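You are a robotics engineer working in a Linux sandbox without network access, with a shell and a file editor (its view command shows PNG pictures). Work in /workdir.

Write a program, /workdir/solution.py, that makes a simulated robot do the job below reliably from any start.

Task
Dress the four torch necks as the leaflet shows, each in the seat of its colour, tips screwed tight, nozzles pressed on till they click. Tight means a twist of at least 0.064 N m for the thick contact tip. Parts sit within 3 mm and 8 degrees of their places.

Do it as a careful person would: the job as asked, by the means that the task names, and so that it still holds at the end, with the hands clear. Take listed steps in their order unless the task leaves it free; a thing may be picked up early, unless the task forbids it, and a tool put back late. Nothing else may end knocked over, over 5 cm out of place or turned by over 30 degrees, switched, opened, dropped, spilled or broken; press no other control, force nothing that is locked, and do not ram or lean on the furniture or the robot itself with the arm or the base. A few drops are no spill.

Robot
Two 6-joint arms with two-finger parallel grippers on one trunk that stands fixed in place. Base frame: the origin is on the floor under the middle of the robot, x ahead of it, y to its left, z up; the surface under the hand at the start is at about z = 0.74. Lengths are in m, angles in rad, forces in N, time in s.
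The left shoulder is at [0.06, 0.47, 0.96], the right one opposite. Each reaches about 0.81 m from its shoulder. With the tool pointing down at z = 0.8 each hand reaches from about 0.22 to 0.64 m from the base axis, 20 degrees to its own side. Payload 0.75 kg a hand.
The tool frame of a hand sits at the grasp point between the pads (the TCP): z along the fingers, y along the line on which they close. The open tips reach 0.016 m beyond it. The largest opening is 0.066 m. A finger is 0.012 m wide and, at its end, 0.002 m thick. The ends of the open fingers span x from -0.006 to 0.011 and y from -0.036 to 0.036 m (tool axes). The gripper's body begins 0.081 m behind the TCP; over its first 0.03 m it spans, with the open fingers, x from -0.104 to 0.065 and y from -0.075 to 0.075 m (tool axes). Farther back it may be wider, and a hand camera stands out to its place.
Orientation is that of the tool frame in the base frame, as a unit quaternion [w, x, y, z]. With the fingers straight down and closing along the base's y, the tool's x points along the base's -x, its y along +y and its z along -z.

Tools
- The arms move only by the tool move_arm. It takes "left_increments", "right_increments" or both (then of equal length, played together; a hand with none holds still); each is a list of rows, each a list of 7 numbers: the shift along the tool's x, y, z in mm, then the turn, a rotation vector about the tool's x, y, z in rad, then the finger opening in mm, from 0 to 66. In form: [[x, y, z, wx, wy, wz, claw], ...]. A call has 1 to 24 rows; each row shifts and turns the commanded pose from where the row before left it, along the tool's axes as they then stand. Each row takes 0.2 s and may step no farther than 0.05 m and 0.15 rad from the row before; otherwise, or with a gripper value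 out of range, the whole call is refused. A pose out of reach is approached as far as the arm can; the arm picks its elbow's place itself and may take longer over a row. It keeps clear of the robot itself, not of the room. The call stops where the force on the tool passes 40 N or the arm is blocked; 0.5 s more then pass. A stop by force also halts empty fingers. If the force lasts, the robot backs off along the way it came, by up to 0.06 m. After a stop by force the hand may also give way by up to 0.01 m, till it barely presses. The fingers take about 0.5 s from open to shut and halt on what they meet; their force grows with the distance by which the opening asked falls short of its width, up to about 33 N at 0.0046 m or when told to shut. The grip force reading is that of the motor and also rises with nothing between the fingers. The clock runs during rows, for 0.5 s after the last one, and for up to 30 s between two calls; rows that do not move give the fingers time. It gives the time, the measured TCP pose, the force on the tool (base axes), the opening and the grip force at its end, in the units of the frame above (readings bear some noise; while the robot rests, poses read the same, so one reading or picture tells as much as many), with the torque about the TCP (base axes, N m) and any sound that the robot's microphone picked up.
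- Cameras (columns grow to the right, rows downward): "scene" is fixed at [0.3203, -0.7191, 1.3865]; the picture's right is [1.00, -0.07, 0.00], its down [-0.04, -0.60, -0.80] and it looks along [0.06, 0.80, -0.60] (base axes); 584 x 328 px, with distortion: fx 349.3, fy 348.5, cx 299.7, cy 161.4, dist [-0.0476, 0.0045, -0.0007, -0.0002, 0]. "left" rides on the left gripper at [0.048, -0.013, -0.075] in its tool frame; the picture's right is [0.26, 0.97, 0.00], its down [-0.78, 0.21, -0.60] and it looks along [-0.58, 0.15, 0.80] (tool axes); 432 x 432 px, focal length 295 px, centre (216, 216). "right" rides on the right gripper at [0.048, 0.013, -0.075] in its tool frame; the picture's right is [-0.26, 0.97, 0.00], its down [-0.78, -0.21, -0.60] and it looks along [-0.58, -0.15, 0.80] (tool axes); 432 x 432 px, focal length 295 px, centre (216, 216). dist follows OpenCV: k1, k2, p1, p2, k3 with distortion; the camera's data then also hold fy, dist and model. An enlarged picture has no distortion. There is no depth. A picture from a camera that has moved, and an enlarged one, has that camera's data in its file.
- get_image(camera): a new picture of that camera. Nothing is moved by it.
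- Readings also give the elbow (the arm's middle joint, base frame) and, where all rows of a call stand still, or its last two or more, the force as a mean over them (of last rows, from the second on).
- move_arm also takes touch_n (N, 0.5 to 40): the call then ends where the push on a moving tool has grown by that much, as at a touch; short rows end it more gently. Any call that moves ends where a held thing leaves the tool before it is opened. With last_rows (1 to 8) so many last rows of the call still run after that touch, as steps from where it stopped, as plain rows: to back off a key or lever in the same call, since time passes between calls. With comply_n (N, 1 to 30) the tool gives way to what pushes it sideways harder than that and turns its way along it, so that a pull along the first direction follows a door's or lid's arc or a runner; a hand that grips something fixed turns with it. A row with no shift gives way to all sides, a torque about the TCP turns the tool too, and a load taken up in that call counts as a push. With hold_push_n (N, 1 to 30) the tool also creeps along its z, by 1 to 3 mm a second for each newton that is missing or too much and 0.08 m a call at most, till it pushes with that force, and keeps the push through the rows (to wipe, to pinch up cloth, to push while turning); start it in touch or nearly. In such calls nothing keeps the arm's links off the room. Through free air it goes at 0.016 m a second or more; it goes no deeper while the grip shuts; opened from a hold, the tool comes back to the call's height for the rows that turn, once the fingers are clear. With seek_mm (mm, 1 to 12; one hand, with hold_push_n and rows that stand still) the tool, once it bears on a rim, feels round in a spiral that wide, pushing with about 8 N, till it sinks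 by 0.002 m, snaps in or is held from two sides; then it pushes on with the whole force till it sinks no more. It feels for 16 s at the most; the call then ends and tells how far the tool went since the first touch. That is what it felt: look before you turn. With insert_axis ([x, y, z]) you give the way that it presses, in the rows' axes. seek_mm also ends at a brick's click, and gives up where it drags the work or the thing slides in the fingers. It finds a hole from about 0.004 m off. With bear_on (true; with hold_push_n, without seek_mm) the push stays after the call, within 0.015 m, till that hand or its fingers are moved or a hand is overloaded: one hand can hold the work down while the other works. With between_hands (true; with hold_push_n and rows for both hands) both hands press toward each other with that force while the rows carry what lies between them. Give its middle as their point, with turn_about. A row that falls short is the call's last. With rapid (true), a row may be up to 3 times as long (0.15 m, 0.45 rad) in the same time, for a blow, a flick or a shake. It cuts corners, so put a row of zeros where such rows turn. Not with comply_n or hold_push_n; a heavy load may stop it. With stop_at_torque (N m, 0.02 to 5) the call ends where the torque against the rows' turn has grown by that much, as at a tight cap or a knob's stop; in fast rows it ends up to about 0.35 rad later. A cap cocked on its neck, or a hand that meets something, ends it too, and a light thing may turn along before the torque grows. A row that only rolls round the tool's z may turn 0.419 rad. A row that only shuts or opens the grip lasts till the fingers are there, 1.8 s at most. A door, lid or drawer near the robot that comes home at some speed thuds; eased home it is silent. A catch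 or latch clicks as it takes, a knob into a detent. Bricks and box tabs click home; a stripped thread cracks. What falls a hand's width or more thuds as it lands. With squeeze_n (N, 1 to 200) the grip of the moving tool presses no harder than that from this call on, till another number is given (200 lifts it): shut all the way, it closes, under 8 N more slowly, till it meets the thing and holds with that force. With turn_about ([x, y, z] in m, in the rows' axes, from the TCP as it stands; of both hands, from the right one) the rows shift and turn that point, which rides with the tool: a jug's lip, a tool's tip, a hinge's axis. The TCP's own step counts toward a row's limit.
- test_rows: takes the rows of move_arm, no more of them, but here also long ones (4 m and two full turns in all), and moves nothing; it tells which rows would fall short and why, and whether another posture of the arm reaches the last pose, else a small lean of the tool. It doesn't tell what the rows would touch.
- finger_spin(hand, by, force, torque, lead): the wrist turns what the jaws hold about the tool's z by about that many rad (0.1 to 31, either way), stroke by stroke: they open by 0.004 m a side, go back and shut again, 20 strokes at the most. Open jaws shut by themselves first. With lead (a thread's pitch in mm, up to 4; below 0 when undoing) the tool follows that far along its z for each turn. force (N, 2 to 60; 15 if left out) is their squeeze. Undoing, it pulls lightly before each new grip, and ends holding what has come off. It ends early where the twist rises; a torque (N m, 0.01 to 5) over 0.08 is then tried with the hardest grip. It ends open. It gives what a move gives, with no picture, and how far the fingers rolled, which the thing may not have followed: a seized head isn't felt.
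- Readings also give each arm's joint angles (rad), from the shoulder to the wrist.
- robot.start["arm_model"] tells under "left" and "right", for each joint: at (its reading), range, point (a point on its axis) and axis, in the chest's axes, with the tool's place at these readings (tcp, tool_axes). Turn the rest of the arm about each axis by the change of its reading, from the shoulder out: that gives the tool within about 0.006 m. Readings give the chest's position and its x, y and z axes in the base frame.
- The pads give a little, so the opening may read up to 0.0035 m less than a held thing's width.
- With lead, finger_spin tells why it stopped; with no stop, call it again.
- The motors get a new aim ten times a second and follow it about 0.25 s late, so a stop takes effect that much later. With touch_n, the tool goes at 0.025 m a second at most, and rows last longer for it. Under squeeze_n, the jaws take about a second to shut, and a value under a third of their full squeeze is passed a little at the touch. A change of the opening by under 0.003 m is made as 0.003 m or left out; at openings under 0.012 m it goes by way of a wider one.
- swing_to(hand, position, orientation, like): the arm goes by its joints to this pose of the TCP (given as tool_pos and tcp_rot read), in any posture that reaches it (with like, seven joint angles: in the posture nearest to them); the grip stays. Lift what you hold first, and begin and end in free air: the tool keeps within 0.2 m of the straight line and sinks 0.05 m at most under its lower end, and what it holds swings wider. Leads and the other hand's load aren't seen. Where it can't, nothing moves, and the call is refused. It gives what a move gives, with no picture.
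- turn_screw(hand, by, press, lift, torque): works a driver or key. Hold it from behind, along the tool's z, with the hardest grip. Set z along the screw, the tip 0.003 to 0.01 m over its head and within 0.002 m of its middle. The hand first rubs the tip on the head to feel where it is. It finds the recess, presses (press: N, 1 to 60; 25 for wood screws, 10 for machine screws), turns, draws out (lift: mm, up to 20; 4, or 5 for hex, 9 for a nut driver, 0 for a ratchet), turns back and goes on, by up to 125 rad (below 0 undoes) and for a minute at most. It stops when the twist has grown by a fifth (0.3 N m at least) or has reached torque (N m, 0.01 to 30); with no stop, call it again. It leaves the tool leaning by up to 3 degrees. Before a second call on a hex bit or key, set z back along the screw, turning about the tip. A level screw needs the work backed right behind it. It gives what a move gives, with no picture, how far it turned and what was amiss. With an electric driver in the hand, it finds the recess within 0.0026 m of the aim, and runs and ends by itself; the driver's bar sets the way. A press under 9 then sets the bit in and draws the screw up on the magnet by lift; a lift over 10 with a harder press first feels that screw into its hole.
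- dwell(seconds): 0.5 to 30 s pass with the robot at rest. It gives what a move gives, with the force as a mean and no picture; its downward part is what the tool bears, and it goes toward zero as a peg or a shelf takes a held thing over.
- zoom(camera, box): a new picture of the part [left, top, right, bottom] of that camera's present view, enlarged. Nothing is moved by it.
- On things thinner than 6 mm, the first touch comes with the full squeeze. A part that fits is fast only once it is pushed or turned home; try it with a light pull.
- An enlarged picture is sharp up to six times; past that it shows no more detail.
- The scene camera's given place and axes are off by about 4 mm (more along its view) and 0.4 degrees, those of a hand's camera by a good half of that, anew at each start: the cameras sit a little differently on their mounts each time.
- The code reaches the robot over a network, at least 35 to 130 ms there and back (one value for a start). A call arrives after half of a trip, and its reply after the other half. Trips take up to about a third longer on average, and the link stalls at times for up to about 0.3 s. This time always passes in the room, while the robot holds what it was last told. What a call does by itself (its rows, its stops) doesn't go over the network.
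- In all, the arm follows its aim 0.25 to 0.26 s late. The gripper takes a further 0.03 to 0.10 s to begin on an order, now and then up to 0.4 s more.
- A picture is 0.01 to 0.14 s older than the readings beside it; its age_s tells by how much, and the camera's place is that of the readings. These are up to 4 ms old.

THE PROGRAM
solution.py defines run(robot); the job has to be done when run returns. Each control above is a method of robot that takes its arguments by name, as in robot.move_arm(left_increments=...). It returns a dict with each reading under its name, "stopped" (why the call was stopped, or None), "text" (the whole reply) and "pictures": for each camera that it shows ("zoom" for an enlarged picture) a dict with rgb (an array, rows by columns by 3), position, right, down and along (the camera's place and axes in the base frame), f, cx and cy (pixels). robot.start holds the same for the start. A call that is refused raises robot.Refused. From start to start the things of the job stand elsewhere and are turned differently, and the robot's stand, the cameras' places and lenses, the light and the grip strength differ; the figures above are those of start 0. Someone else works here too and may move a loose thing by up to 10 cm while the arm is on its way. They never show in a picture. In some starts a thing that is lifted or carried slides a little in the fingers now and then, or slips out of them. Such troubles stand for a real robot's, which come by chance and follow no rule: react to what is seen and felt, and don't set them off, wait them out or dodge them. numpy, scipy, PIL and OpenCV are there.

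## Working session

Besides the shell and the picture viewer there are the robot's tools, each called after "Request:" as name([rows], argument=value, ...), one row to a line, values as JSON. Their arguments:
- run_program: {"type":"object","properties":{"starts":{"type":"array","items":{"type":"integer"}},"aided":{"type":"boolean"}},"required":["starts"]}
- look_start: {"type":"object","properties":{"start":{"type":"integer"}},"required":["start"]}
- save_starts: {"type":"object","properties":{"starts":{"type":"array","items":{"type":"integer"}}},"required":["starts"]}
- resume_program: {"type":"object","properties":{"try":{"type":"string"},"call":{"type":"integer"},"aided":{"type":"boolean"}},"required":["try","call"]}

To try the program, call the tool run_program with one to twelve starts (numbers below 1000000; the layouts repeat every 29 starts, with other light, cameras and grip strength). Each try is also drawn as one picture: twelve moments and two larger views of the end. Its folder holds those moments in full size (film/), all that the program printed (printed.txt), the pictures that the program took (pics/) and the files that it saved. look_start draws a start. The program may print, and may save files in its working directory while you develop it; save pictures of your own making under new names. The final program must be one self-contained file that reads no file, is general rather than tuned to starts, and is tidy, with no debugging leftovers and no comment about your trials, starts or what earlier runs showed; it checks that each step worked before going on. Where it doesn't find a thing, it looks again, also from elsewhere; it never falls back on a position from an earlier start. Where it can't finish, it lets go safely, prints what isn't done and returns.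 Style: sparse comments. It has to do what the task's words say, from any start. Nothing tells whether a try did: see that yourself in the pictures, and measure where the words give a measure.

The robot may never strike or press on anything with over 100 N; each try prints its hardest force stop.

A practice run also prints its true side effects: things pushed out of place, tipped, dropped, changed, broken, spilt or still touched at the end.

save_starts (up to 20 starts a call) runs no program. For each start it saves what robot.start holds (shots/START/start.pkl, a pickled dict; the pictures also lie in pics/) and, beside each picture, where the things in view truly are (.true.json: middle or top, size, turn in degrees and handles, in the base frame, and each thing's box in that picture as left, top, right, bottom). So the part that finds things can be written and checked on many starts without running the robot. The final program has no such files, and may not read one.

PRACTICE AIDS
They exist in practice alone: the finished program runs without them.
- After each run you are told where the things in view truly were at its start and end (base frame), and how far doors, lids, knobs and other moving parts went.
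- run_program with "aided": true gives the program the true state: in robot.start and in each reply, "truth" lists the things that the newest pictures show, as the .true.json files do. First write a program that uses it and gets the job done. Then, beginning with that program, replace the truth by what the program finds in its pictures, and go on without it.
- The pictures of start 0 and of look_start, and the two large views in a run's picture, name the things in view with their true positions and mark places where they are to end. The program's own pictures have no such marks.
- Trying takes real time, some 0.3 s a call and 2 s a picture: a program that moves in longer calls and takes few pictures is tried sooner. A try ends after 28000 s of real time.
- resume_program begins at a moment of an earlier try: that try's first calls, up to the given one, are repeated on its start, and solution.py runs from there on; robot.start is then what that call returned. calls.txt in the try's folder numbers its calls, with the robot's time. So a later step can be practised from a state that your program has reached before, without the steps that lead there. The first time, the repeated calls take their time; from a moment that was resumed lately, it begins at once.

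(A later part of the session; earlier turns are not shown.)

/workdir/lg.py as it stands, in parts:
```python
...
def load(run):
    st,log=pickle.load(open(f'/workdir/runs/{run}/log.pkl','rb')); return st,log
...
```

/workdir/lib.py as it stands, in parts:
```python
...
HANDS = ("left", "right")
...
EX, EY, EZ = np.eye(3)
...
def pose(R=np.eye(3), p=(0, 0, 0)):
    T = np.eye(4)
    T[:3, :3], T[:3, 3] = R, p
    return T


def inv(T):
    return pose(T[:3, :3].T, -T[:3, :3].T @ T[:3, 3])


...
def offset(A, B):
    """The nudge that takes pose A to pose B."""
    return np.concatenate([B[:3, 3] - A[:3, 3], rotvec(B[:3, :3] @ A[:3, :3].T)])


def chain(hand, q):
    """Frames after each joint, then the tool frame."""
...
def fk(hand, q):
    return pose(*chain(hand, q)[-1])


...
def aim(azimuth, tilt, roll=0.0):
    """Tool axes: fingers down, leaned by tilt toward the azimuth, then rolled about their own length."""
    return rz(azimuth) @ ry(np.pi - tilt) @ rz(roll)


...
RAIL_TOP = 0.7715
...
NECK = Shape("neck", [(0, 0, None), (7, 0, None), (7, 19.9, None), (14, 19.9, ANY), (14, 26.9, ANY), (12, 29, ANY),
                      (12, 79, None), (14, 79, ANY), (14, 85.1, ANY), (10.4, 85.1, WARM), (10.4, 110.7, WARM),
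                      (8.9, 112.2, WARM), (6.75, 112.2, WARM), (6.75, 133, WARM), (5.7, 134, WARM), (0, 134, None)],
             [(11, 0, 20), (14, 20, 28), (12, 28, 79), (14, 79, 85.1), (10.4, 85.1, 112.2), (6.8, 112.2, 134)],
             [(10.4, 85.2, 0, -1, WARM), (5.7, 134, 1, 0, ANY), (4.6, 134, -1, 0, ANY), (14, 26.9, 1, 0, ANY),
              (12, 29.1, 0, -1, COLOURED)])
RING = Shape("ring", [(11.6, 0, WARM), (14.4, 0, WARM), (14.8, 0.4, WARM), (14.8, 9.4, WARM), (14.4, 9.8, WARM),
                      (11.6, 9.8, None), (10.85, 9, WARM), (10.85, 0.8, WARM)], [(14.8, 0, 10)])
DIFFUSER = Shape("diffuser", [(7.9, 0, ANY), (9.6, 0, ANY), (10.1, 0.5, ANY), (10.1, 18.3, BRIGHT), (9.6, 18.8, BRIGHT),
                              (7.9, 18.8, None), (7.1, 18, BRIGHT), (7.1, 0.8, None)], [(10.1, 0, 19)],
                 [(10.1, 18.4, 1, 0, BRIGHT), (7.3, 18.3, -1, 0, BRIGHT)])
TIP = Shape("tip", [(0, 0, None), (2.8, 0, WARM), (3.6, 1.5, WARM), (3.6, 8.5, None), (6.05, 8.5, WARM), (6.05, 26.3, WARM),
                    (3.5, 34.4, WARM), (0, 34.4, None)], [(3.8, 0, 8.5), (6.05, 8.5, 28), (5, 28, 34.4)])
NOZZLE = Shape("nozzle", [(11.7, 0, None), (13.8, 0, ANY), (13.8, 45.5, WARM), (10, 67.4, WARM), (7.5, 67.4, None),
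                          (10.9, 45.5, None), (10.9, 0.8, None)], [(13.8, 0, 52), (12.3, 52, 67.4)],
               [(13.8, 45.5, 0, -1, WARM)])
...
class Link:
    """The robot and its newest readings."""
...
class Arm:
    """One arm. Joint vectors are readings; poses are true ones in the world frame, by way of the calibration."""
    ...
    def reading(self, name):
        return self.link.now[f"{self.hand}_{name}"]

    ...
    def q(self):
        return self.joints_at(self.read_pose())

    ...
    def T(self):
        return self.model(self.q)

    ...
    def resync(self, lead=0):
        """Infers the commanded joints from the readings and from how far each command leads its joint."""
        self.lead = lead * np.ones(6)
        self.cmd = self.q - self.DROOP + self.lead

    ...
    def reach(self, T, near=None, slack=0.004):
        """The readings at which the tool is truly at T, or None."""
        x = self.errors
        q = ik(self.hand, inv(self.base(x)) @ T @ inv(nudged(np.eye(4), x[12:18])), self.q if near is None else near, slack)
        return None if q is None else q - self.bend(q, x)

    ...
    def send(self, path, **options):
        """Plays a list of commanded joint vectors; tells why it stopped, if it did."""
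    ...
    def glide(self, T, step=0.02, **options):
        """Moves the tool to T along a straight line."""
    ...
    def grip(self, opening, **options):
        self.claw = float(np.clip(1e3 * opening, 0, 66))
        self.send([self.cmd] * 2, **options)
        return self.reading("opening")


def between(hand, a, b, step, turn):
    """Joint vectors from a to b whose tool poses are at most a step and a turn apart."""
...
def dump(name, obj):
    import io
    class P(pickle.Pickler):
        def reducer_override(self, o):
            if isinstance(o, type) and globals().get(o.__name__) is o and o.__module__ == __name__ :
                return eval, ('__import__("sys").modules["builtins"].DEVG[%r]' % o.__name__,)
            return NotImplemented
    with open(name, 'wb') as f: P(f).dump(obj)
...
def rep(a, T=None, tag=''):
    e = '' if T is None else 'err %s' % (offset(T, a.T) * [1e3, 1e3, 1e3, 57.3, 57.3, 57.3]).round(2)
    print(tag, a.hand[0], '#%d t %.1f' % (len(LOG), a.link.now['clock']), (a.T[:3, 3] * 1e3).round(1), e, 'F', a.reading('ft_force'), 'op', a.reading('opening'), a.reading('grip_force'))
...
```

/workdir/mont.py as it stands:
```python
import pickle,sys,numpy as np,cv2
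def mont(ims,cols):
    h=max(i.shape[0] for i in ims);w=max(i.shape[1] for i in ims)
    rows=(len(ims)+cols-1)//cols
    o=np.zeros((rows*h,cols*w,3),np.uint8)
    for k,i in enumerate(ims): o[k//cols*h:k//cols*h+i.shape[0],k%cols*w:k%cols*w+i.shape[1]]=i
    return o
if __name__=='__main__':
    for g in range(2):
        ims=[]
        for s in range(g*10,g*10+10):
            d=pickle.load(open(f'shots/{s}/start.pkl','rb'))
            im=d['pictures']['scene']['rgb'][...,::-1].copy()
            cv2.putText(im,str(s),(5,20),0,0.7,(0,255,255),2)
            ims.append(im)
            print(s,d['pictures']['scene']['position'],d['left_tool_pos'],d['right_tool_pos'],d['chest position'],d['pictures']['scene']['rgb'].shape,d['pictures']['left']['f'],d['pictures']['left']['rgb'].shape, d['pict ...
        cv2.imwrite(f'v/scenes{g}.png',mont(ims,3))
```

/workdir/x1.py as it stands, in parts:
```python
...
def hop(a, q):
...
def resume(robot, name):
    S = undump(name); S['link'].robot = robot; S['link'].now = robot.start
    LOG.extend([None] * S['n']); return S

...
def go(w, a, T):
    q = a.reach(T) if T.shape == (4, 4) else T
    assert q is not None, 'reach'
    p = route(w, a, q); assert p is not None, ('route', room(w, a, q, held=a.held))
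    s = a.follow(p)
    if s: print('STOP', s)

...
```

```bash
cd /workdir; cat runs/012_start0/printed.txt | cut -c1-330 | head -50; cat runs/012_start0/calls.txt | tail -56 | awk '{printf "%s %s %s; ",$1,$2,$4}'
```

```text
yaw fit 0.8453865336658354 0.9174805743907712 0.9134751773049645 146.0914547856008 [    1.26       0.3811     0.6589 -1951.6184    -9.9985]
above t 186.4 foot [-4.35  1.06 25.69] tilt [ 0.5 -0.4] yaw -0.4 F [-4.4, 2.7, 0.1] op 0.0232
near t 187.5 foot [3.09 2.06 5.18] tilt [-0.2 -0.1] yaw 0.4 F [-3.2, 1.7, 1.4] op 0.0232
   settle t 188.6 foot [0.47 1.73 3.34] tilt [0.3 0.2] yaw 0.2 F [0.8, -1.0, -0.2] op 0.0232
   settle t 189.5 foot [-0.33  1.05  2.68] tilt [-0.1 -0.5] yaw -0.3 F [-3.7, 3.6, -0.3] op 0.0232
   settle t 190.4 foot [ 1.17 -0.58  4.55] tilt [-0.4 -0. ] yaw 0.0 F [-0.7, 2.4, -5.5] op 0.0232
   settle t 191.4 foot [-0.68  0.28  3.17] tilt [ 0.2 -0.2] yaw 0.2 F [4.1, -2.5, -7.1] op 0.0232
   settle t 192.3 foot [-1.24 -0.46  3.62] tilt [0.1 0.2] yaw -0.0 F [3.1, -2.5, -6.1] op 0.0232
   >>  None | left_mean force: [-3.69, 2.77, 5.48] right_mean force: [0.39, -0.01, 0.05] left joints allow a turn about the tool's z of: [1.396, -4.712]
pushed 0 t 196.0 foot [ 4.19 -5.44  0.82] tilt [-1.6  1.9] yaw 0.2 F [-5.0, 4.2, 7.7] op 0.0232
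   slip 0.9032258064516129 [  2.2  -0.6  -2.8   7.9  80.  -10.2]
lifted None t 197.8 foot [-0.91 -1.32  7.44] tilt [0.1 0.1] yaw -0.2 F [1.7, -1.9, -7.5] op 0.0232
yaw fit 0.9156327543424317 0.8546268878413501 0.9634317862165963 -179.46749315127454 [ 1.7413 -0.464  -2.1068 -2.2211 62.181 ]
near t 199.0 foot [4.95 2.36 8.28] tilt [-0.7  0.3] yaw 0.5 F [-0.7, -0.9, -0.6] op 0.0232
   settle t 200.0 foot [1.84 1.32 4.92] tilt [-0.1 -0. ] yaw -0.1 F [-4.2, 3.2, -0.8] op 0.0232
   settle t 200.9 foot [1.3  1.15 2.79] tilt [0.1 0.2] yaw 0.0 F [-2.6, 3.7, 0.7] op 0.0232
   settle t 201.9 foot [0.83 1.26 2.58] tilt [ 0.2 -0.4] yaw -0.3 F [-0.2, 0.8, -5.1] op 0.0232
   settle t 202.8 foot [2.15 0.19 3.87] tilt [0.1 0.3] yaw 0.6 F [5.0, -4.1, -6.4] op 0.0232
   settle t 203.8 foot [0.7  0.31 3.06] tilt [0.  0.1] yaw 0.1 F [4.7, -4.3, -7.3] op 0.0232
   >>  None | left_mean force: [-2.78, 2.47, 5.09] right_mean force: [-1.3, 0.02, -0.86] left joints allow a turn about the tool's z of: [1.047, -5.061]
pushed 1 t 207.3 foot [ 6.78 -4.64  1.1 ] tilt [-1.7  1.7] yaw 0.2 F [-5.0, 4.8, 9.7] op 0.0232
   slip 0.9133663366336634 [ 1.  -0.  -1.5 -0.  42.1  0. ]
lifted None t 209.0 foot [0.95 1.35 4.  ] tilt [-0.2 -0.3] yaw -0.1 F [4.9, -4.2, -8.2] op 0.0232
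yaw fit 0.8864197530864197 0.8480121681249004 0.9297752808988764 179.62572853352594 [ 0.5916  0.0552 -0.878   3.4763 25.9979]
near t 210.2 foot [-1.3   0.41  3.06] tilt [ 0.3 -0.3] yaw 5.9 F [4.9, -4.3, -6.0] op 0.0232
   settle t 211.2 foot [0.35 0.12 4.47] tilt [-0.3  0. ] yaw 5.6 F [-2.9, 0.7, -0.4] op 0.0232
   >>  None | left_mean force: [-6.33, 5.06, 7.49] right_mean force: [-0.91, -0.03, -0.76] left joints allow a turn about the tool's z of: [0.698, -5.411]
pushed 2 t 214.7 foot [ 4.32 -6.19  0.31] tilt [-1.4  1.5] yaw 5.5 F [-7.3, 5.4, 9.6] op 0.0232
   slip 0.8457831325301205 [  2.8  -0.4  -4.9   4.5 129.9  -7.4]
lifted None t 216.4 foot [-0.02 -0.66  7.12] tilt [ 0.2 -0.1] yaw 5.6 F [4.5, -5.4, -7.1] op 0.0232
yaw fit 0.8526570048309179 0.9816899789601133 0.9044321329639889 -173.49002966140833 [  2.3956  -0.3174  -4.7628  -5.9762 125.4458]
near t 217.8 foot [6.49 1.96 6.44] tilt [-0.4 -0.4] yaw 0.5 F [0.8, -0.2, 0.9] op 0.0232
   settle t 218.7 foot [4.52 0.49 2.65] tilt [0.2 0. ] yaw 0.3 F [-3.5, 2.9, 0.9] op 0.0232
   settle t 219.7 foot [ 2.32 -1.45  2.37] tilt [ 0.2 -0.2] yaw -0.2 F [-0.8, 1.4, -5.3] op 0.0232
   settle t 220.6 foot [ 3.19 -2.47  3.67] tilt [0.1 0.2] yaw 0.2 F [2.6, -0.2, -5.9] op 0.0232
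   >>  None | left_mean force: [-0.16, 0.15, 6.84] right_mean force: [-0.47, 0.04, -0.12] left joints allow a turn about the tool's z of: [0.349, -5.585] the left tool went since the first touch: [-0.004, 0.0027, -0.0008]
pushed 3 t 239.2 foot [ 6.19 -7.77  0.92] tilt [-3.4  3.6] yaw 1.2 F [7.4, -2.7, 7.1] op 0.0232
   slip 0.8085106382978723 [ 0.8  0.  -2.4 -0.3 60.2  0.6]
lifted None t 240.8 foot [-11.3   -4.     0.95] tilt [-0.9  0.7] yaw 0.2 F [5.8, -3.6, -5.0] op 0.0232
yaw fit 0.8127962085308057 0.707034840054131 0.8248974008207934 -179.23039438469257 [ 0.7804  0.0321 -2.3983 -8.1474 58.0409]
near t 242.0 foot [-10.8   -4.84   1.2 ] tilt [ 0.1 -0.7] yaw -1.2 F [-4.6, 1.6, 2.1] op 0.0232
   settle t 243.0 foot [-0.47  2.14  0.56] tilt [ 0.2 -0.1] yaw -0.2 F [-5.0, 1.7, 1.1] op 0.0232
   settle t 243.9 foot [1.38 1.91 0.53] tilt [ 0.6 -0.1] yaw 0.6 F [-0.5, 0.7, -5.1] op 0.0232
   settle t 244.9 foot [1.97 2.26 1.22] tilt [ 0.2 -0.1] yaw 0.7 F [6.0, -2.7, -5.5] op 0.0232
   settle t 245.8 foot [-1.67  0.3   2.3 ] tilt [ 0.2 -0.3] yaw -0.7 F [5.6, -3.6, -7.3] op 0.0232
   settle t 246.8 foot [ 0.62 -1.22  5.8 ] tilt [-0.2  0.3] yaw 0.3 F [6.0, -3.4, -6.5] op 0.0232
   >>  stopped in row 3 (left hand): it sank and bears again, or is held from two sides; the commanded pose is now the measured one | left_mean force: [-2.35, 3.1, 5.61] right_mean force: [-0.3, 0.01, -0.04] left joints allow a turn about the tool's z of: [0.349, -5.76] the left tool went since the first touch: [-0.0024, 0.0018,
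pushed 4 t 256.7 foot [  0.72  -2.43 -18.62] tilt [-2.3  1.7] yaw 0.9 F [0.4, 1.5, 0.9] op 0.0232
   slip 0.8076009501187649 [ 0.6  0.4 -2.  -3.3 45.6  7.7]
open t 257.9 foot [  1.17  -2.25 -18.43] tilt [-2.4  1.8] yaw 1.2 F [1.3, -1.3, -0.3] op 0.0452
115 182.8 get_image; 116 182.9 zoom; 117 182.9 get_image; 118 183.0 zoom; 119 186.4 move_arm; 120 187.5 move_arm; 121 188.6 move_arm; 122 189.5 move_arm; 123 190.4 move_arm; 124 191.4 move_arm; 125 192.3 move_arm; 126 192.4 get_image; 127 192.4 zoom; 128 196.0 move_arm; 129 196.1 get_image; 130 197.8 move_arm; 131 197.9 get_image; 132 197.9 zoom; 133 199.0 move_arm; 134 200.0 move_arm; 135 200.9 move_arm; 136 201.9 move_arm; 137 202.8 move_arm; 138 203.8 move_arm; 139 207.3 move_arm; 140 207.4 get_image; 141 209.0 move_arm; 142 209.1 get_image; 143 209.1 zoom; 144 210.2 move_arm; 145 211.2 move_arm; 146 214.7 move_arm; 147 214.8 get_image; 148 216.4 move_arm; 149 216.4 get_image; 150 216.5 zoom; 151 217.8 move_arm; 152 218.7 move_arm; 153 219.7 move_arm; 154 220.6 move_arm; 155 239.2 move_arm; 156 239.2 get_image; 157 240.8 move_arm; 158 240.9 get_image; 159 240.9 zoom; 160 242.0 move_arm; 161 243.0 move_arm; 162 243.9 move_arm; 163 244.9 move_arm; 164 245.8 move_arm; 165 246.8 move_arm; 166 256.7 move_arm; 167 256.7 get_image; 168 257.9 move_arm; 169 259.3 move_arm; 170 259.3 get_image; 
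```

```bash
cd /workdir; cat > e10.py <<'E'
def run(robot):
    link = Link(robot); rng = np.random.default_rng(1); out = []
    arms = [Arm(link, h) for h in HANDS]
    for a, s in zip(arms, (1, -1)): hop(a, a.reach(pose(aim(0, 0), (0.28, 0.47 * s, 1.05))))
    for a, s, cfg in zip(arms, (1, -1), (((-0.7, 0.8, (0.5, 0.08, 0.95)), (-1.2, 0.1, (0.33, 0.15, 0.95))), ((0.6, 1.3, (0.52, -0.05, 0.95)),))):
        for az, tilt, p in cfg:
            hop(a, a.reach(pose(aim(az, tilt), p)))
            c0 = a.cmd.copy(); rec = []
            for k in range(60):
                d = rng.normal(0, np.radians(1.0), 6) * (rng.random(6) < 0.8)
                c = a.cmd + d - 0.25 * (a.cmd - c0) * (d != 0); mode = k % 3
                a.send([[c], [c, c, c], [a.cmd + (c - a.cmd) * (i + 1) / 5 for i in range(5)]][mode])
                rec.append((c, a.q, a.reading('ft_force'), a.reading('wrist_torque'), mode, a.reply.get(a.hand + '_mean force')))
            out.append((a.hand, rec))
        hop(a, a.reach(pose(aim(0, 0), (0.28, 0.47 * s, 1.05))))
    print(a.reply.keys()); print(a.reply['text'])
    pickle.dump(out, open('id.pkl', 'wb'))
E
./mk x1.py e10.py
```

```text
(no output)
```

Request:
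run_program(starts=[0,5])

```text
start 0: the program ran to its end; ended at 234 s after 187 calls; force stops 0; side effects: none; picture: runs/013_start0/film.png
truly, at the start (base frame, m): white torch neck middle [0.5, 0.265, 0.811], turned -70.0 degrees; insulator ring middle [0.629, 0.141, 0.745], turned 88.0 degrees; gas diffuser middle [0.594, -0.113, 0.749], turned -132.0 degrees; blue torch neck middle [0.36, 0.265, 0.811], turned -125.0 degrees; insulator ring middle [0.316, -0.09, 0.745], turned -31.0 degrees; gas diffuser middle [0.351, 0.038, 0.749], turned -39.0 degrees; red torch neck middle [0.57, 0.265, 0.811], turned -30.0 degrees; insulator ring middle [0.355, -0.016, 0.745], turned -119.0 degrees; gas diffuser middle [0.455, 0.087, 0.749], turned -87.0 degrees; green torch neck middle [0.43, 0.265, 0.811], turned -90.0 degrees; insulator ring middle [0.408, 0.147, 0.745], turned -70.0 degrees; gas diffuser middle [0.643, -0.193, 0.749], turned 53.0 degrees; thick contact tip middle [0.647, -0.102, 0.746], turned -142.0 degrees; wide gas nozzle middle [0.537, -0.258, 0.754], turned -117.0 degrees; thick contact tip middle [0.291, -0.023, 0.746], turned -13.0 degrees; wide gas nozzle middle [0.338, -0.29, 0.754], turned 27.0 degrees
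truly, at the end (base frame, m): white torch neck middle [0.5, 0.265, 0.811], turned -70.0 degrees; insulator ring middle [0.629, 0.141, 0.745], turned 88.0 degrees; gas diffuser middle [0.594, -0.113, 0.749], turned -132.0 degrees; blue torch neck middle [0.36, 0.265, 0.811], turned -125.0 degrees; insulator ring middle [0.316, -0.09, 0.745], turned -31.0 degrees; red torch neck middle [0.57, 0.265, 0.811], turned -30.0 degrees; insulator ring middle [0.355, -0.016, 0.745], turned -119.0 degrees; green torch neck middle [0.43, 0.265, 0.811], turned -90.0 degrees; insulator ring middle [0.408, 0.147, 0.745], turned -70.0 degrees; gas diffuser middle [0.643, -0.193, 0.749], turned 53.0 degrees; thick contact tip middle [0.647, -0.102, 0.746], turned -142.0 degrees; wide gas nozzle middle [0.537, -0.258, 0.754], turned -117.0 degrees; wide gas nozzle middle [0.338, -0.29, 0.754], turned 27.0 degrees; thick contact tip middle [0.504, 0.194, 0.746], turned -148.0 degrees; wide gas nozzle middle [0.427, -0.247, 0.754], turned -103.0 degrees; thick contact tip middle [0.342, -0.154, 0.746], turned 17.0 degrees
dict_keys(['stopped', 'text', 'clock', 'left_tool_pos', 'left_tcp_rot', 'left_ft_force', 'left_mean force', 'left_wrist_torque', 'left_opening', 'left_grip_force', 'left_joint angles', 'left_elbow', 'right_tool_pos', 'right_tcp_rot', 'right_ft_force', 'right_mean force', 'right_wrist_torque', 'right_opening', 'right_grip_force', 'right_joint angles', 'right_elbow', "right joints allow a turn about the tool's z of", 'chest position', 'chest axes', 'pictures'])
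clock: 234.4
left_tool_pos: [0.2809, 0.4715, 1.0515]
left_tcp_rot: [0.011, -0.005, 1.0, -0.005]
left_ft_force: [0.7, 0.0, 0.6]
left_mean force: [0.28, 0.0, 0.01]
left_wrist_torque: [0.0, 0.01, -0.01]
left_opening: 0.0661
left_grip_force: 0.0
left_joint angles: [-0.017, -0.473, 0.0, 2.053, 0.01, 1.539, -0.007]
left_elbow: [-0.0239, 0.4691, 1.2538]
right_tool_pos: [0.2749, -0.4694, 1.0525]
right_tcp_rot: [0.022, -0.005, 1.0, 0.012]
right_ft_force: [3.2, 0.0, 1.9]
right_mean force: [3.01, 0.03, 2.27]
right_wrist_torque: [0.01, -0.06, 0.06]
right_opening: 0.0661
right_grip_force: 0.1
right_joint angles: [-0.021, -0.506, 0.0, 2.075, 0.024, 1.532, -0.033]
right_elbow: [-0.034, -0.468, 1.2511]
right joints allow a turn about the tool's z of: [2.967, -2.967]
chest position: [0.0001, 0.0, 0.9597]
chest axes: [[1.0, 0.0, 0.0], [0.0, 1.0, 0.0], [0.0, 0.0, 1.0]]

start 5: the program ran to its end; ended at 237 s after 187 calls; force stops 0; side effects: none; picture: runs/013_start5/film.png
truly, at the start (base frame, m): white torch neck middle [0.45, 0.365, 0.811], turned -70.0 degrees; insulator ring middle [0.247, 0.103, 0.745], turned 86.0 degrees; gas diffuser middle [0.415, 0.057, 0.749], turned 127.0 degrees; blue torch neck middle [0.31, 0.365, 0.811], turned -125.0 degrees; insulator ring middle [0.389, 0.289, 0.745], turned -117.0 degrees; gas diffuser middle [0.575, 0.151, 0.749], turned 164.0 degrees; red torch neck middle [0.52, 0.365, 0.811], turned -30.0 degrees; insulator ring middle [0.29, -0.02, 0.745], turned 61.0 degrees; gas diffuser middle [0.303, 0.209, 0.749], turned 60.0 degrees; green torch neck middle [0.38, 0.365, 0.811], turned -90.0 degrees; insulator ring middle [0.249, 0.257, 0.745], turned -115.0 degrees; gas diffuser middle [0.573, 0.193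, 0.749], turned 98.0 degrees; thick contact tip middle [0.58, 0.328, 0.746], turned 62.0 degrees; wide gas nozzle middle [0.558, 0.02, 0.754], turned 23.0 degrees; thick contact tip middle [0.588, -0.098, 0.746], turned -82.0 degrees; wide gas nozzle middle [0.462, -0.073, 0.754], turned -26.0 degrees
truly, at the end (base frame, m): white torch neck middle [0.45, 0.365, 0.811], turned -70.0 degrees; insulator ring middle [0.247, 0.103, 0.745], turned 86.0 degrees; gas diffuser middle [0.415, 0.057, 0.749], turned 127.0 degrees; blue torch neck middle [0.31, 0.365, 0.811], turned -125.0 degrees; insulator ring middle [0.389, 0.289, 0.745], turned -117.0 degrees; gas diffuser middle [0.575, 0.151, 0.749], turned 164.0 degrees; red torch neck middle [0.52, 0.365, 0.811], turned -30.0 degrees; insulator ring middle [0.29, -0.02, 0.745], turned 61.0 degrees; gas diffuser middle [0.303, 0.209, 0.749], turned 60.0 degrees; green torch neck middle [0.38, 0.365, 0.811], turned -90.0 degrees; insulator ring middle [0.249, 0.257, 0.745], turned -115.0 degrees; gas diffuser middle [0.573, 0.193, 0.749], turned 98.0 degrees; thick contact tip middle [0.58, 0.328, 0.746], turned 62.0 degrees; wide gas nozzle middle [0.558, 0.02, 0.754], turned 23.0 degrees; thick contact tip middle [0.588, -0.098, 0.746], turned -82.0 degrees; wide gas nozzle middle [0.462, -0.073, 0.754], turned -26.0 degrees
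dict_keys(['stopped', 'text', 'clock', 'left_tool_pos', 'left_tcp_rot', 'left_ft_force', 'left_mean force', 'left_wrist_torque', 'left_opening', 'left_grip_force', 'left_joint angles', 'left_elbow', 'right_tool_pos', 'right_tcp_rot', 'right_ft_force', 'right_mean force', 'right_wrist_torque', 'right_opening', 'right_grip_force', 'right_joint angles', 'right_elbow', "right joints allow a turn about the tool's z of", 'chest position', 'chest axes', 'pictures'])
clock: 237.0
left_tool_pos: [0.2771, 0.4691, 1.0531]
left_tcp_rot: [0.012, -0.006, 1.0, -0.006]
left_ft_force: [0.1, 0.6, -0.6]
left_mean force: [0.17, -0.11, -0.16]
left_wrist_torque: [-0.02, -0.01, 0.0]
left_opening: 0.0661
left_grip_force: 0.0
left_joint angles: [-0.009, -0.487, 0.0, 2.059, 0.012, 1.546, 0.003]
left_elbow: [-0.0281, 0.4691, 1.253]
right_tool_pos: [0.2744, -0.4754, 1.056]
right_tcp_rot: [0.022, 0.02, 0.999, -0.01]
right_ft_force: [3.4, 0.7, 2.9]
right_mean force: [3.15, 0.42, 2.49]
right_wrist_torque: [-0.01, 0.02, 0.03]
right_opening: 0.0661
right_grip_force: 0.0
right_joint angles: [-0.003, -0.51, 0.0, 2.065, -0.021, 1.543, 0.037]
right_elbow: [-0.0341, -0.47, 1.2512]
right joints allow a turn about the tool's z of: [2.967, -2.967]
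chest position: [-0.0, -0.0, 0.9599]
chest axes: [[1.0, 0.0, 0.0], [0.0, 1.0, 0.0], [0.0, 0.0, 1.0]]
```

```bash
cd /workdir; cat > t7.py <<'E'
exec(open('off.py').read())
import matplotlib
E
cat > t7.py <<'E'
exec(open('off.py').read())
def jac(hand,q):
    c=chain(hand,q); p=c[-1][1]; ax=[c[j][0][:,k] for j,k in enumerate((2,1,1,2,1,2))]
    return np.array([np.r_[np.cross(a,p-c[j][1]),a] for j,a in enumerate(ax)]).T
W=np.full((6*150,6*230,3),255,np.uint8); row=0
for s in (0,5):
  for hand,rec in pickle.load(open(f'runs/013_start{s}/id.pkl','rb')):
    C=np.array([r[0] for r in rec]);Q=np.array([r[1] for r in rec]); mode=np.array([r[4] for r in rec])
    tau=np.array([-jac(hand,r[1]).T@np.r_[r[5] if r[5] is not None else r[2],r[3]] for r in rec]); lead=C-Q
    o=[];
    for j in range(6):
        k,b=np.polyfit(tau[:,j],lead[:,j],1); res=lead[:,j]-k*tau[:,j]-b
        o.append('%.0f (%.2f; tau %.2f..%.2f)'%(np.polyfit(lead[:,j],tau[:,j],1)[0],np.degrees(res.std()),*np.percentile(tau[:,j],[8,92])))
        sc=(3,6,4,.6,.6,.2)[j]
        for l,t,m in zip(np.degrees(lead[:,j]-np.median(lead[:,j])),tau[:,j],mode):
            cv2.circle(W,(int(j*230+115+l*70),int(row*150+75-t/sc*70)),2,((255,0,0),(0,160,0),(0,0,255))[m],-1)
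        cv2.rectangle(W,(j*230,row*150),(j*230+230,row*150+150),(0,0,0)); cv2.line(W,(j*230,row*150+75),(j*230+230,row*150+75),(200,200,200))
    row+=1
    print(s,hand,' | '.join(o))
cv2.imwrite('v/a.png',W)
E
python t7.py
```

```text
0 left 25 (0.29; tau -0.45..0.45) | 77 (0.33; tau -1.73..0.99) | 133 (0.18; tau -1.36..1.12) | 3 (0.46; tau -0.10..0.09) | -4 (0.24; tau -0.62..0.64) | 1 (0.48; tau -0.07..0.06)
0 left 30 (0.24; tau -0.29..0.40) | 23 (0.47; tau -0.92..0.56) | 147 (0.20; tau -1.54..1.66) | 3 (0.22; tau -0.17..0.18) | 29 (0.20; tau -0.99..1.16) | 6 (0.25; tau -0.07..0.08)
0 right 45 (0.24; tau -0.55..0.59) | 108 (0.18; tau -2.22..1.09) | 95 (0.21; tau -1.38..0.86) | 4 (0.43; tau -0.15..0.11) | 28 (0.19; tau -0.60..0.25) | 2 (0.41; tau -0.08..0.06)
5 left 52 (0.22; tau -0.65..0.46) | 62 (0.40; tau -1.67..0.91) | 134 (0.23; tau -1.66..1.49) | 2 (0.47; tau -0.11..0.07) | 19 (0.26; tau -0.82..0.79) | 0 (0.53; tau -0.05..0.05)
5 left 22 (0.26; tau -0.30..0.28) | 21 (0.47; tau -1.03..0.67) | 167 (0.23; tau -2.04..1.81) | 1 (0.16; tau -0.18..0.15) | 75 (0.21; tau -1.20..1.24) | 6 (0.22; tau -0.06..0.07)
5 right 44 (0.21; tau -0.57..0.65) | 109 (0.19; tau -2.21..1.05) | 95 (0.27; tau -1.56..0.81) | 3 (0.52; tau -0.19..0.11) | 20 (0.23; tau -0.66..0.27) | 0 (0.48; tau -0.07..0.04)
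```

View /workdir/v/a.png

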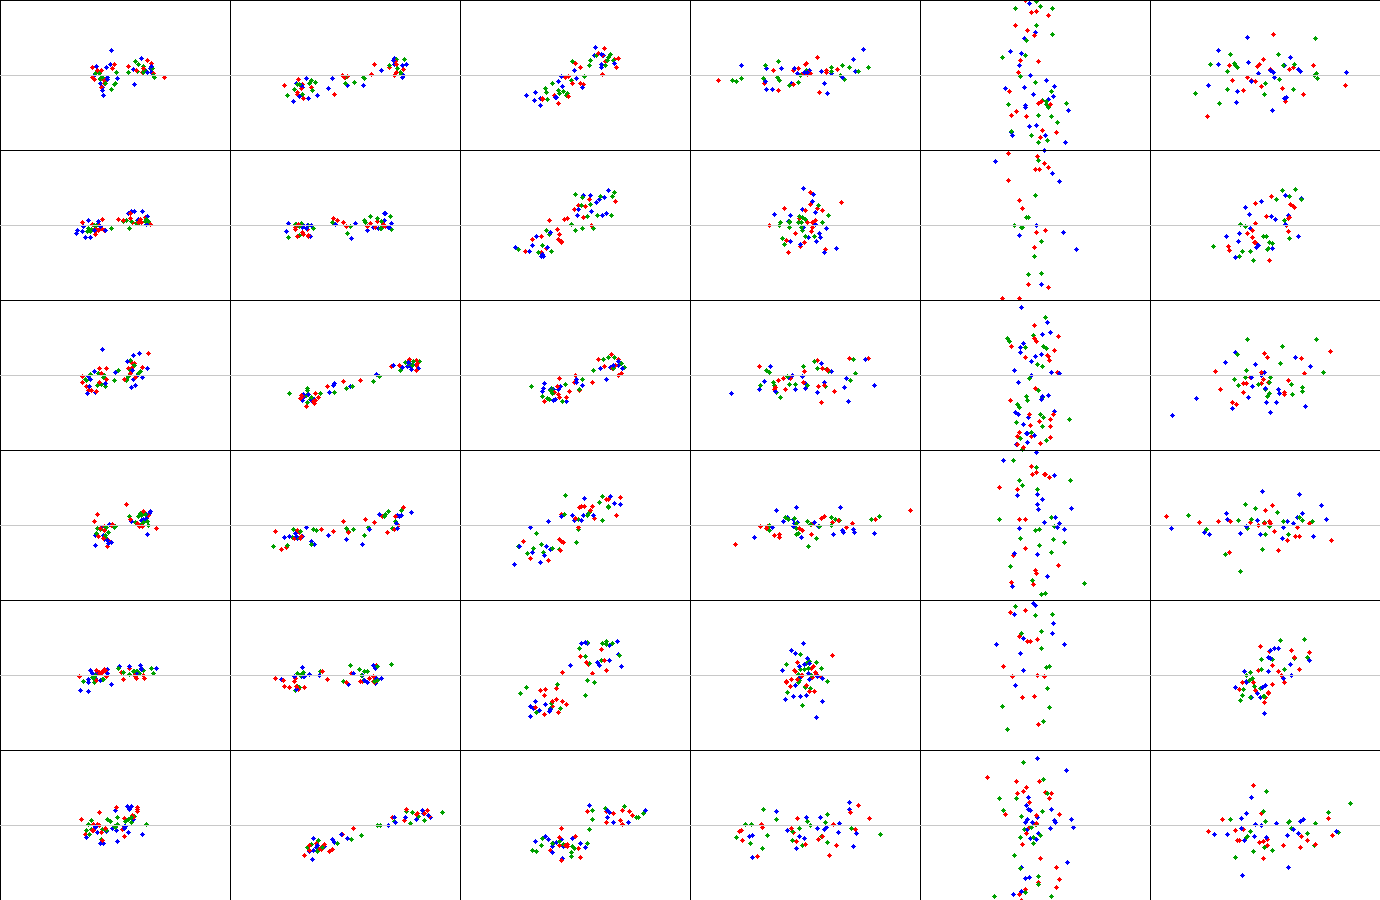

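```bash
cd /workdir; cat > t8.py <<'E'
exec(open('off.py').read())
def jac(hand,q):
    c=chain(hand,q); p=c[-1][1]; ax=[c[j][0][:,k] for j,k in enumerate((2,1,1,2,1,2))]
    return np.array([np.r_[np.cross(a,p-c[j][1]),a] for j,a in enumerate(ax)]).T
for s in (0,5):
  for hand,rec in pickle.load(open(f'runs/013_start{s}/id.pkl','rb')):
    C=np.array([r[0] for r in rec]);Q=np.array([r[1] for r in rec]); lead=C-Q
    F=np.array([r[5] if r[5] is not None else r[2] for r in rec]); M=np.array([r[3] for r in rec])
    print(s,hand,np.degrees(Q.mean(0)).round(0),'F std',F.std(0).round(2),'M std',M.std(0).round(3))
    A=np.c_[lead,np.ones(len(F))]; B=np.linalg.lstsq(A,F,rcond=None)[0]; print('   free',(F-A@B).std(0).round(2),end=' ')
    for name,g in (('full',lambda J:np.linalg.inv(J.T)[:3]),('pos',lambda J:np.linalg.pinv(J[:3].T)),('pos3',lambda J:np.c_[np.linalg.inv(J[:3,:3].T),np.zeros((3,3))]),('damp',lambda J:(np.linalg.inv(J@J.T+0.01*np.eye(6))@J)[:3])):
        G=np.array([-g(jac(hand,q)) for q in Q]); X=G*(lead-lead.mean(0))[:,None,:]
        X=np.concatenate([X,np.broadcast_to(np.eye(3),(len(F),3,3))],2).reshape(-1,9)
        k=np.linalg.lstsq(X,F.ravel(),rcond=None)[0]; print(name,k[:6].round(0),(F.ravel()-X@k).std().round(2),end=' ')
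    print()
    # Cartesian noise of the wrist-only deviations
    e=np.array([offset(fk(hand,np.r_[q[:3],c[3:]]),fk(hand,q)) for c,q in zip(C,Q)]); R=fk(hand,Q.mean(0))[:3,:3]
    print('   wrist dev in tool axes mm',(e[:,:3]@R).std(0).round(4)*1e3,'deg',np.degrees((e[:,3:]@R).std(0)).round(2))
E
python t8.py
```

```text
0 left [-42.  25.  90.   4.  20.  -6.] F std [2.76 2.49 1.68] M std [0.062 0.061 0.038]
   free [0.92 0.88 0.45] full [ 23.  89.  72. -11. -30.   5.] 0.88 pos [ 28.  96. 130. 122.  87.   0.] 0.94 pos3 [24. 90. 83. -0.  0.  0.] 1.02 damp [ 34. 110. 100. -22. -31.  10.] 0.89 
   wrist dev in tool axes mm [0.8 0.6 0. ] deg [0.17 0.24 0.26]
0 left [-49.   8.  99.  -3.  67.  21.] F std [2.49 2.88 1.23] M std [0.053 0.053 0.055]
   free [0.66 0.73 0.46] full [  30.   90.   66. -103.  -23.    4.] 0.77 pos [ 39.  79. 194.  41. 117.   0.] 1.11 pos3 [29. 67. 90.  0. -0.  0.] 1.25 damp [  35.  108.   91. -159.  -23.    4.] 0.79 
   wrist dev in tool axes mm [0.8 0.6 0.1] deg [0.19 0.22 0.29]
0 right [ 48.  32.  99.  26. -25. -21.] F std [2.71 2.9  2.23] M std [0.053 0.078 0.038]
   free [0.78 0.86 0.49] full [ 27.  87.  75.  -7. -21.   1.] 0.8 pos [ 45.  83.  83.  97. 229.   0.] 0.89 pos3 [44. 83. 83. -0. -0. -0.] 0.9 damp [ 37. 104. 107. -14. -23.   6.] 0.81 
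   wrist dev in tool axes mm [0.7 0.7 0. ] deg [0.19 0.2  0.24]
5 left [-42.  25.  90.   5.  20.  -7.] F std [3.05 2.91 1.54] M std [0.063 0.07  0.031]
   free [1.09 1.04 0.51] full [ 37.  72.  75.  -9. -62.   3.] 1.14 pos [ 51.  79. 140. 126. 157.  -0.] 1.09 pos3 [53. 72. 87. -0.  0.  0.] 1.35 damp [ 56.  90. 105. -19. -66.   8.] 1.17 
   wrist dev in tool axes mm [0.9 0.6 0.1] deg [0.17 0.27 0.24]
5 left [-49.   8.  99.  -3.  67.  20.] F std [2.73 3.28 1.43] M std [0.059 0.051 0.049]
   free [0.8  1.04 0.61] full [ 21.  87.  82. -12. -58.   7.] 1.07 pos [ 26.  76. 212.  -4. 134.  -0.] 1.29 pos3 [ 22.  65. 111.  -0.   0.   0.] 1.5 damp [ 24. 106. 113.  -2. -64.   9.] 1.1 
   wrist dev in tool axes mm [0.8 0.6 0.1] deg [0.16 0.22 0.26]
5 right [ 48.  32.  98.  27. -25. -22.] F std [2.82 2.99 2.2 ] M std [0.057 0.079 0.044]
   free [1.03 1.05 0.45] full [ 30.  76.  78.  -7. -40.  -1.] 0.98 pos [ 54.  73.  87. 141. 252.   0.] 1.09 pos3 [44. 70. 84.  0. -0.  0.] 1.14 damp [ 46.  91. 110. -13. -46.   5.] 0.98 
   wrist dev in tool axes mm [0.9 0.7 0.1] deg [0.19 0.26 0.25]
```

```bash
cd /workdir; cat >> x1.py <<'E'

def jac(hand,q):
    c=chain(hand,q); p=c[-1][1]; ax=[c[j][0][:,k] for j,k in enumerate((2,1,1,2,1,2))]
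    return np.array([np.r_[np.cross(a,p-c[j][1]),a] for j,a in enumerate(ax)]).T

def load(robot, name):
    S = resume(robot, name)
    for t in S['w'].things + [a.held for a in (S['L'], S['R']) if a.held]: t.shape = {s.name: s for s in (NECK, RING, DIFFUSER, TIP, NOZZLE)}[t.shape.name]
    for a in (S['L'], S['R']):
        if not hasattr(a, 'lead'): a.resync()
    return S['link'], S['L'], S['R'], S['w']
E
cat > e11.py <<'E'
def run(robot):
    link, L, R, w = load(robot, '/workdir/runs/010_start0/s0.pkl'); out = []; rng = np.random.default_rng(0)
    L.grip(0)
    for az, tilt in ((-0.7, 0.9), (-0.2, 0.45)):
        Rm = aim(az, tilt); P = np.array((0.02, 0.072, RAIL_TOP)); G = lambda h: pose(Rm, P + h * EZ - Rm[:, 2] * 0.016)
        go(w, L, G(0.03)); L.glide(G(0.008)); L.glide(G(0.001)); rep(L, G(0.001))
        c0, q0 = L.cmd.copy(), L.q; rec = [(c0, q0, L.reading('ft_force'), L.reading('wrist_torque'), None)]
        K = np.array([80, 80, 80, 30, 30, 30.]); J = jac('left', q0)
        for f in [(0, 0, 4), (0, 0, 8), (0, 0, 14), (0, 0, 20), (4, 0, 20), (0, 4, 20), (-4, 0, 20), (0, -4, 20), (0, 0, 26), (0, 0, 14), (0, 0, 6), (0, 0, 0)]:
            c = c0 - J[:3].T @ f / K
            s = L.send(between('left', L.cmd, c, 0.01, 0.05) + [c] * 3)
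            rep(L, G(0.001), str(f) + str(s)); rec.append((c, L.q, L.reading('mean force'), L.reading('wrist_torque'), f))
            if s: break
        out.append(rec); L.resync(); L.glide(G(0.04))
    pickle.dump(out, open('id.pkl', 'wb'))
E
./mk x1.py e11.py
```

```text
(no output)
```

Request:
resume_program(try="010_start0", call=57)

```text
start 0: the program crashed; ended at 139 s after 7 calls; force stops 1, the hardest at 41 N; side effects: none; picture: runs/014_start0/film.png
truly, at the start (base frame, m): white torch neck middle [0.5, 0.265, 0.811], turned -70.0 degrees; insulator ring middle [0.629, 0.141, 0.745], turned 88.0 degrees; gas diffuser middle [0.594, -0.113, 0.749], turned -132.0 degrees; blue torch neck middle [0.36, 0.265, 0.811], turned -125.0 degrees; insulator ring middle [0.316, -0.09, 0.745], turned -31.0 degrees; gas diffuser middle [0.351, 0.038, 0.749], turned -39.0 degrees; red torch neck middle [0.57, 0.265, 0.811], turned -30.0 degrees; insulator ring middle [0.355, -0.016, 0.745], turned -119.0 degrees; gas diffuser middle [0.455, 0.087, 0.749], turned -87.0 degrees; green torch neck middle [0.43, 0.265, 0.811], turned -90.0 degrees; insulator ring middle [0.408, 0.147, 0.745], turned -70.0 degrees; gas diffuser middle [0.643, -0.193, 0.749], turned 53.0 degrees; thick contact tip middle [0.647, -0.102, 0.746], turned -142.0 degrees; wide gas nozzle middle [0.537, -0.258, 0.754], turned -117.0 degrees; thick contact tip middle [0.291, -0.023, 0.746], turned -13.0 degrees; wide gas nozzle middle [0.338, -0.29, 0.754], turned 27.0 degrees
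truly, at the end (base frame, m): white torch neck middle [0.5, 0.265, 0.811], turned -70.0 degrees; insulator ring middle [0.629, 0.141, 0.745], turned 88.0 degrees; gas diffuser middle [0.594, -0.113, 0.749], turned -132.0 degrees; blue torch neck middle [0.36, 0.265, 0.811], turned -125.0 degrees; insulator ring middle [0.316, -0.09, 0.745], turned -31.0 degrees; red torch neck middle [0.57, 0.265, 0.811], turned -30.0 degrees; green torch neck middle [0.43, 0.265, 0.811], turned -90.0 degrees; insulator ring middle [0.408, 0.147, 0.745], turned -70.0 degrees; gas diffuser middle [0.643, -0.193, 0.749], turned 53.0 degrees; thick contact tip middle [0.647, -0.102, 0.746], turned -142.0 degrees; wide gas nozzle middle [0.537, -0.258, 0.754], turned -117.0 degrees; wide gas nozzle middle [0.338, -0.29, 0.754], turned 27.0 degrees; thick contact tip middle [0.504, 0.194, 0.746], turned -148.0 degrees; wide gas nozzle middle [0.427, -0.247, 0.754], turned -103.0 degrees; thick contact tip middle [0.342, -0.154, 0.746], turned 17.0 degrees; wide gas nozzle middle [0.599, 0.046, 0.754], turned 139.0 degrees
 l #61 t 133.8 [ 14.8  81.6 789.9] err [ 4.34  1.56  7.44 -0.83 -0.65  0.26] F [-8.0, 8.3, 10.7] op 0.0 25.8
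(0, 0, 4)None l #62 t 135.8 [ 15.2  81.5 789.8] err [ 4.75  1.47  7.33 -0.73 -0.69  0.31] F [-8.9, 9.5, 24.7] op 0.0 26.0
(0, 0, 8)None l #63 t 137.7 [ 15.5  81.7 790.1] err [ 5.09  1.63  7.63 -0.7  -0.8   0.49] F [-9.8, 9.0, 36.3] op 0.0 25.8
(0, 0, 14)stopped in row 3 (left hand): the force on the tool passed its limit at 41 N (the readings are from after the stop); the commanded pose is now the measured one l #64 t 138.8 [ 14.2  79.8 790. ] err [ 3.78 -0.23  7.53 -0.5  -0.72 -0.25] F [-5.5, 4.1, 12.5] op 0.0015 5.4
Traceback (most recent call last):
  File "solution.py", line 1084, in run
    rep(L, G(0.001), str(f) + str(s)); rec.append((c, L.q, L.reading('mean force'), L.reading('wrist_torque'), f))
                                                           ~~~~~~~~~^^^^^^^^^^^^^^
  File "solution.py", line 568, in reading
    return self.link.now[f"{self.hand}_{name}"]
           ~~~~~~~~~~~~~^^^^^^^^^^^^^^^^^^^^^^^
KeyError: 'left_mean force'
```

```bash
cd /workdir; cat > e11.py <<'E'
def run(robot):
    link, L, R, w = load(robot, '/workdir/runs/010_start0/s0.pkl'); out = []; rng = np.random.default_rng(0)
    L.grip(0)
    for az, tilt in ((-0.7, 0.9), (-0.2, 0.45)):
        Rm = aim(az, tilt); P = np.array((0.02, 0.072, RAIL_TOP)); G = lambda h: pose(Rm, P + (h + 0.011 * np.sin(tilt)) * EZ - Rm[:, 2] * 0.016)
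        go(w, L, G(0.03)); L.glide(G(0.012))
        for h in (0.006, 0.003, 0.001, -0.001): L.glide(G(h)); rep(L, G(0), 'h %g' % h)
        c0, q0 = L.cmd.copy(), L.q; rec = [(c0, q0, L.reading('ft_force'), L.reading('wrist_torque'), None)]
        K = np.array([80, 80, 80, 30, 30, 30.]) * 3; J = jac('left', q0)
        for f in [(0, 0, 2), (0, 0, 4), (0, 0, 8), (0, 0, 14), (0, 0, 20), (5, 0, 20), (0, 5, 20), (-5, 0, 20), (0, -5, 20), (0, 0, 26), (0, 0, 14), (0, 0, 6), (0, 0, 0)]:
            c = c0 - J[:3].T @ f / K
            s = L.send(between('left', L.cmd, c, 0.01, 0.05) + [c] * 3)
            rep(L, G(0), str(f) + str(s))
            if s: break
            rec.append((c, L.q, L.reading('mean force'), L.reading('wrist_torque'), f))
        out.append(rec); L.resync(); L.glide(G(0.04))
    pickle.dump(out, open('id.pkl', 'wb'))
E
./mk x1.py e11.py
```

```text
(no output)
```

Request:
resume_program(try="010_start0", call=57)

```text
start 0: the program ran to its end; ended at 185 s after 41 calls; force stops 0; side effects: none; picture: runs/015_start0/film.png
truly, at the start (base frame, m): white torch neck middle [0.5, 0.265, 0.811], turned -70.0 degrees; insulator ring middle [0.629, 0.141, 0.745], turned 88.0 degrees; gas diffuser middle [0.594, -0.113, 0.749], turned -132.0 degrees; blue torch neck middle [0.36, 0.265, 0.811], turned -125.0 degrees; insulator ring middle [0.316, -0.09, 0.745], turned -31.0 degrees; gas diffuser middle [0.351, 0.038, 0.749], turned -39.0 degrees; red torch neck middle [0.57, 0.265, 0.811], turned -30.0 degrees; insulator ring middle [0.355, -0.016, 0.745], turned -119.0 degrees; gas diffuser middle [0.455, 0.087, 0.749], turned -87.0 degrees; green torch neck middle [0.43, 0.265, 0.811], turned -90.0 degrees; insulator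 ring middle [0.408, 0.147, 0.745], turned -70.0 degrees; gas diffuser middle [0.643, -0.193, 0.749], turned 53.0 degrees; thick contact tip middle [0.647, -0.102, 0.746], turned -142.0 degrees; wide gas nozzle middle [0.537, -0.258, 0.754], turned -117.0 degrees; thick contact tip middle [0.291, -0.023, 0.746], turned -13.0 degrees; wide gas nozzle middle [0.338, -0.29, 0.754], turned 27.0 degrees
truly, at the end (base frame, m): white torch neck middle [0.5, 0.265, 0.811], turned -70.0 degrees; insulator ring middle [0.629, 0.141, 0.745], turned 88.0 degrees; gas diffuser middle [0.594, -0.113, 0.749], turned -132.0 degrees; blue torch neck middle [0.36, 0.265, 0.811], turned -125.0 degrees; insulator ring middle [0.316, -0.09, 0.745], turned -31.0 degrees; red torch neck middle [0.57, 0.265, 0.811], turned -30.0 degrees; green torch neck middle [0.43, 0.265, 0.811], turned -90.0 degrees; insulator ring middle [0.408, 0.147, 0.745], turned -70.0 degrees; gas diffuser middle [0.643, -0.193, 0.749], turned 53.0 degrees; thick contact tip middle [0.647, -0.102, 0.746], turned -142.0 degrees; wide gas nozzle middle [0.537, -0.258, 0.754], turned -117.0 degrees; wide gas nozzle middle [0.338, -0.29, 0.754], turned 27.0 degrees; wide gas nozzle middle [0.427, -0.247, 0.754], turned -103.0 degrees; thick contact tip middle [0.342, -0.154, 0.746], turned 17.0 degrees; wide gas nozzle middle [0.599, 0.046, 0.754], turned 139.0 degrees; leaflet middle [0.796, 0.088, 0.873], turned -87.0 degrees
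7.9, 6.0, 29.0] op 0.0 25.4
(0, 0, 26)None l #74 t 151.3 [ 11.6  79.7 790.1] err [ 1.18 -0.38  0.05 -0.12 -0.01  0.61] F [-7.8, 6.7, 33.7] op 0.0 26.3
(0, 0, 14)None l #75 t 153.2 [ 11.4  79.4 790. ] err [ 0.95 -0.71 -0.05 -0.19 -0.04  0.42] F [-10.7, 8.0, 23.8] op 0.0 25.7
(0, 0, 6)None l #76 t 155.0 [ 11.2  79.3 790.1] err [ 0.79 -0.78  0.05 -0.26  0.04  0.66] F [-6.3, 6.1, 12.9] op 0.0 25.6
(0, 0, 0)None l #77 t 156.5 [ 11.   78.2 790.2] err [ 0.55 -1.91  0.18 -0.4  -0.3   0.11] F [-2.7, 1.4, 3.4] op 0.0 25.9
h 0.006 l #81 t 161.4 [ 13.1  73.9 795.1] err [-0.1   0.48  4.39 -0.2   0.17  0.25] F [0.0, -0.3, 1.4] op 0.0 25.7
h 0.003 l #82 t 162.4 [ 14.8  73.6 793. ] err [ 1.59  0.18  2.28  0.11 -0.11 -0.14] F [-5.7, 6.0, 2.0] op 0.0 25.7
h 0.001 l #83 t 163.4 [ 14.1  74.  791. ] err [ 0.89  0.58  0.27  0.15 -0.34 -0.35] F [6.2, -4.0, -0.6] op 0.0 25.6
h -0.001 l #84 t 164.4 [ 13.3  74.1 791. ] err [ 0.09  0.76  0.35  0.23  0.02 -0.11] F [-7.5, 8.0, 4.3] op 0.0 25.7
(0, 0, 2)None l #85 t 165.7 [ 13.4  74.1 790.9] err [0.2  0.75 0.25 0.19 0.15 0.11] F [-3.5, 4.5, 6.8] op 0.0 25.9
(0, 0, 4)None l #86 t 167.1 [ 13.4  74.1 790.9] err [0.19 0.76 0.25 0.18 0.04 0.11] F [-4.0, 5.5, 8.6] op 0.0 25.9
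(0, 0, 8)None l #87 t 168.4 [ 13.5  74.2 790.9] err [0.29 0.86 0.25 0.18 0.04 0.11] F [-4.0, 5.3, 12.8] op 0.0 26.2
(0, 0, 14)None l #88 t 170.0 [ 13.6  74.2 790.9] err [0.47 0.84 0.2  0.5  0.14 0.29] F [-6.1, 5.6, 20.4] op 0.0 25.1
(0, 0, 20)None l #89 t 171.5 [ 13.9  74.5 791. ] err [0.67 1.14 0.31 0.5  0.14 0.29] F [-6.5, 5.7, 26.5] op 0.0 26.2
(5, 0, 20)None l #90 t 172.9 [ 13.7  74.5 791. ] err [0.57 1.15 0.3  0.49 0.03 0.29] F [0.6, 2.4, 27.2] op 0.0 26.1
(0, 5, 20)None l #91 t 174.2 [ 13.9  74.4 791. ] err [0.67 1.04 0.31 0.5  0.25 0.28] F [-4.5, 6.9, 26.8] op 0.0 25.5
(-5, 0, 20)None l #92 t 175.8 [ 13.8  74.3 791. ] err [0.67 0.93 0.3  0.66 0.24 0.08] F [-9.6, 7.0, 26.5] op 0.0 26.1
(0, -5, 20)None l #93 t 177.1 [ 13.8  74.4 791.1] err [0.66 1.04 0.4  0.66 0.13 0.09] F [-3.1, 1.3, 28.1] op 0.0 25.5
(0, 0, 26)None l #94 t 178.7 [ 13.9  74.5 791.1] err [0.76 1.15 0.39 0.65 0.02 0.09] F [-7.7, 6.3, 32.7] op 0.0 26.2
(0, 0, 14)None l #95 t 180.4 [ 13.8  74.3 791. ] err [0.57 0.94 0.31 0.53 0.25 0.17] F [-3.0, 3.1, 22.1] op 0.0 25.7
(0, 0, 6)None l #96 t 181.9 [ 13.7  74.2 791. ] err [0.48 0.84 0.32 0.39 0.26 0.26] F [-4.9, 3.1, 13.5] op 0.0 25.7
(0, 0, 0)None l #97 t 183.5 [ 14.6  71.6 791.2] err [ 1.41 -1.82  0.53 -0.25 -0.2  -0.1 ] F [-3.3, 3.4, 3.4] op 0.0 26.0
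```

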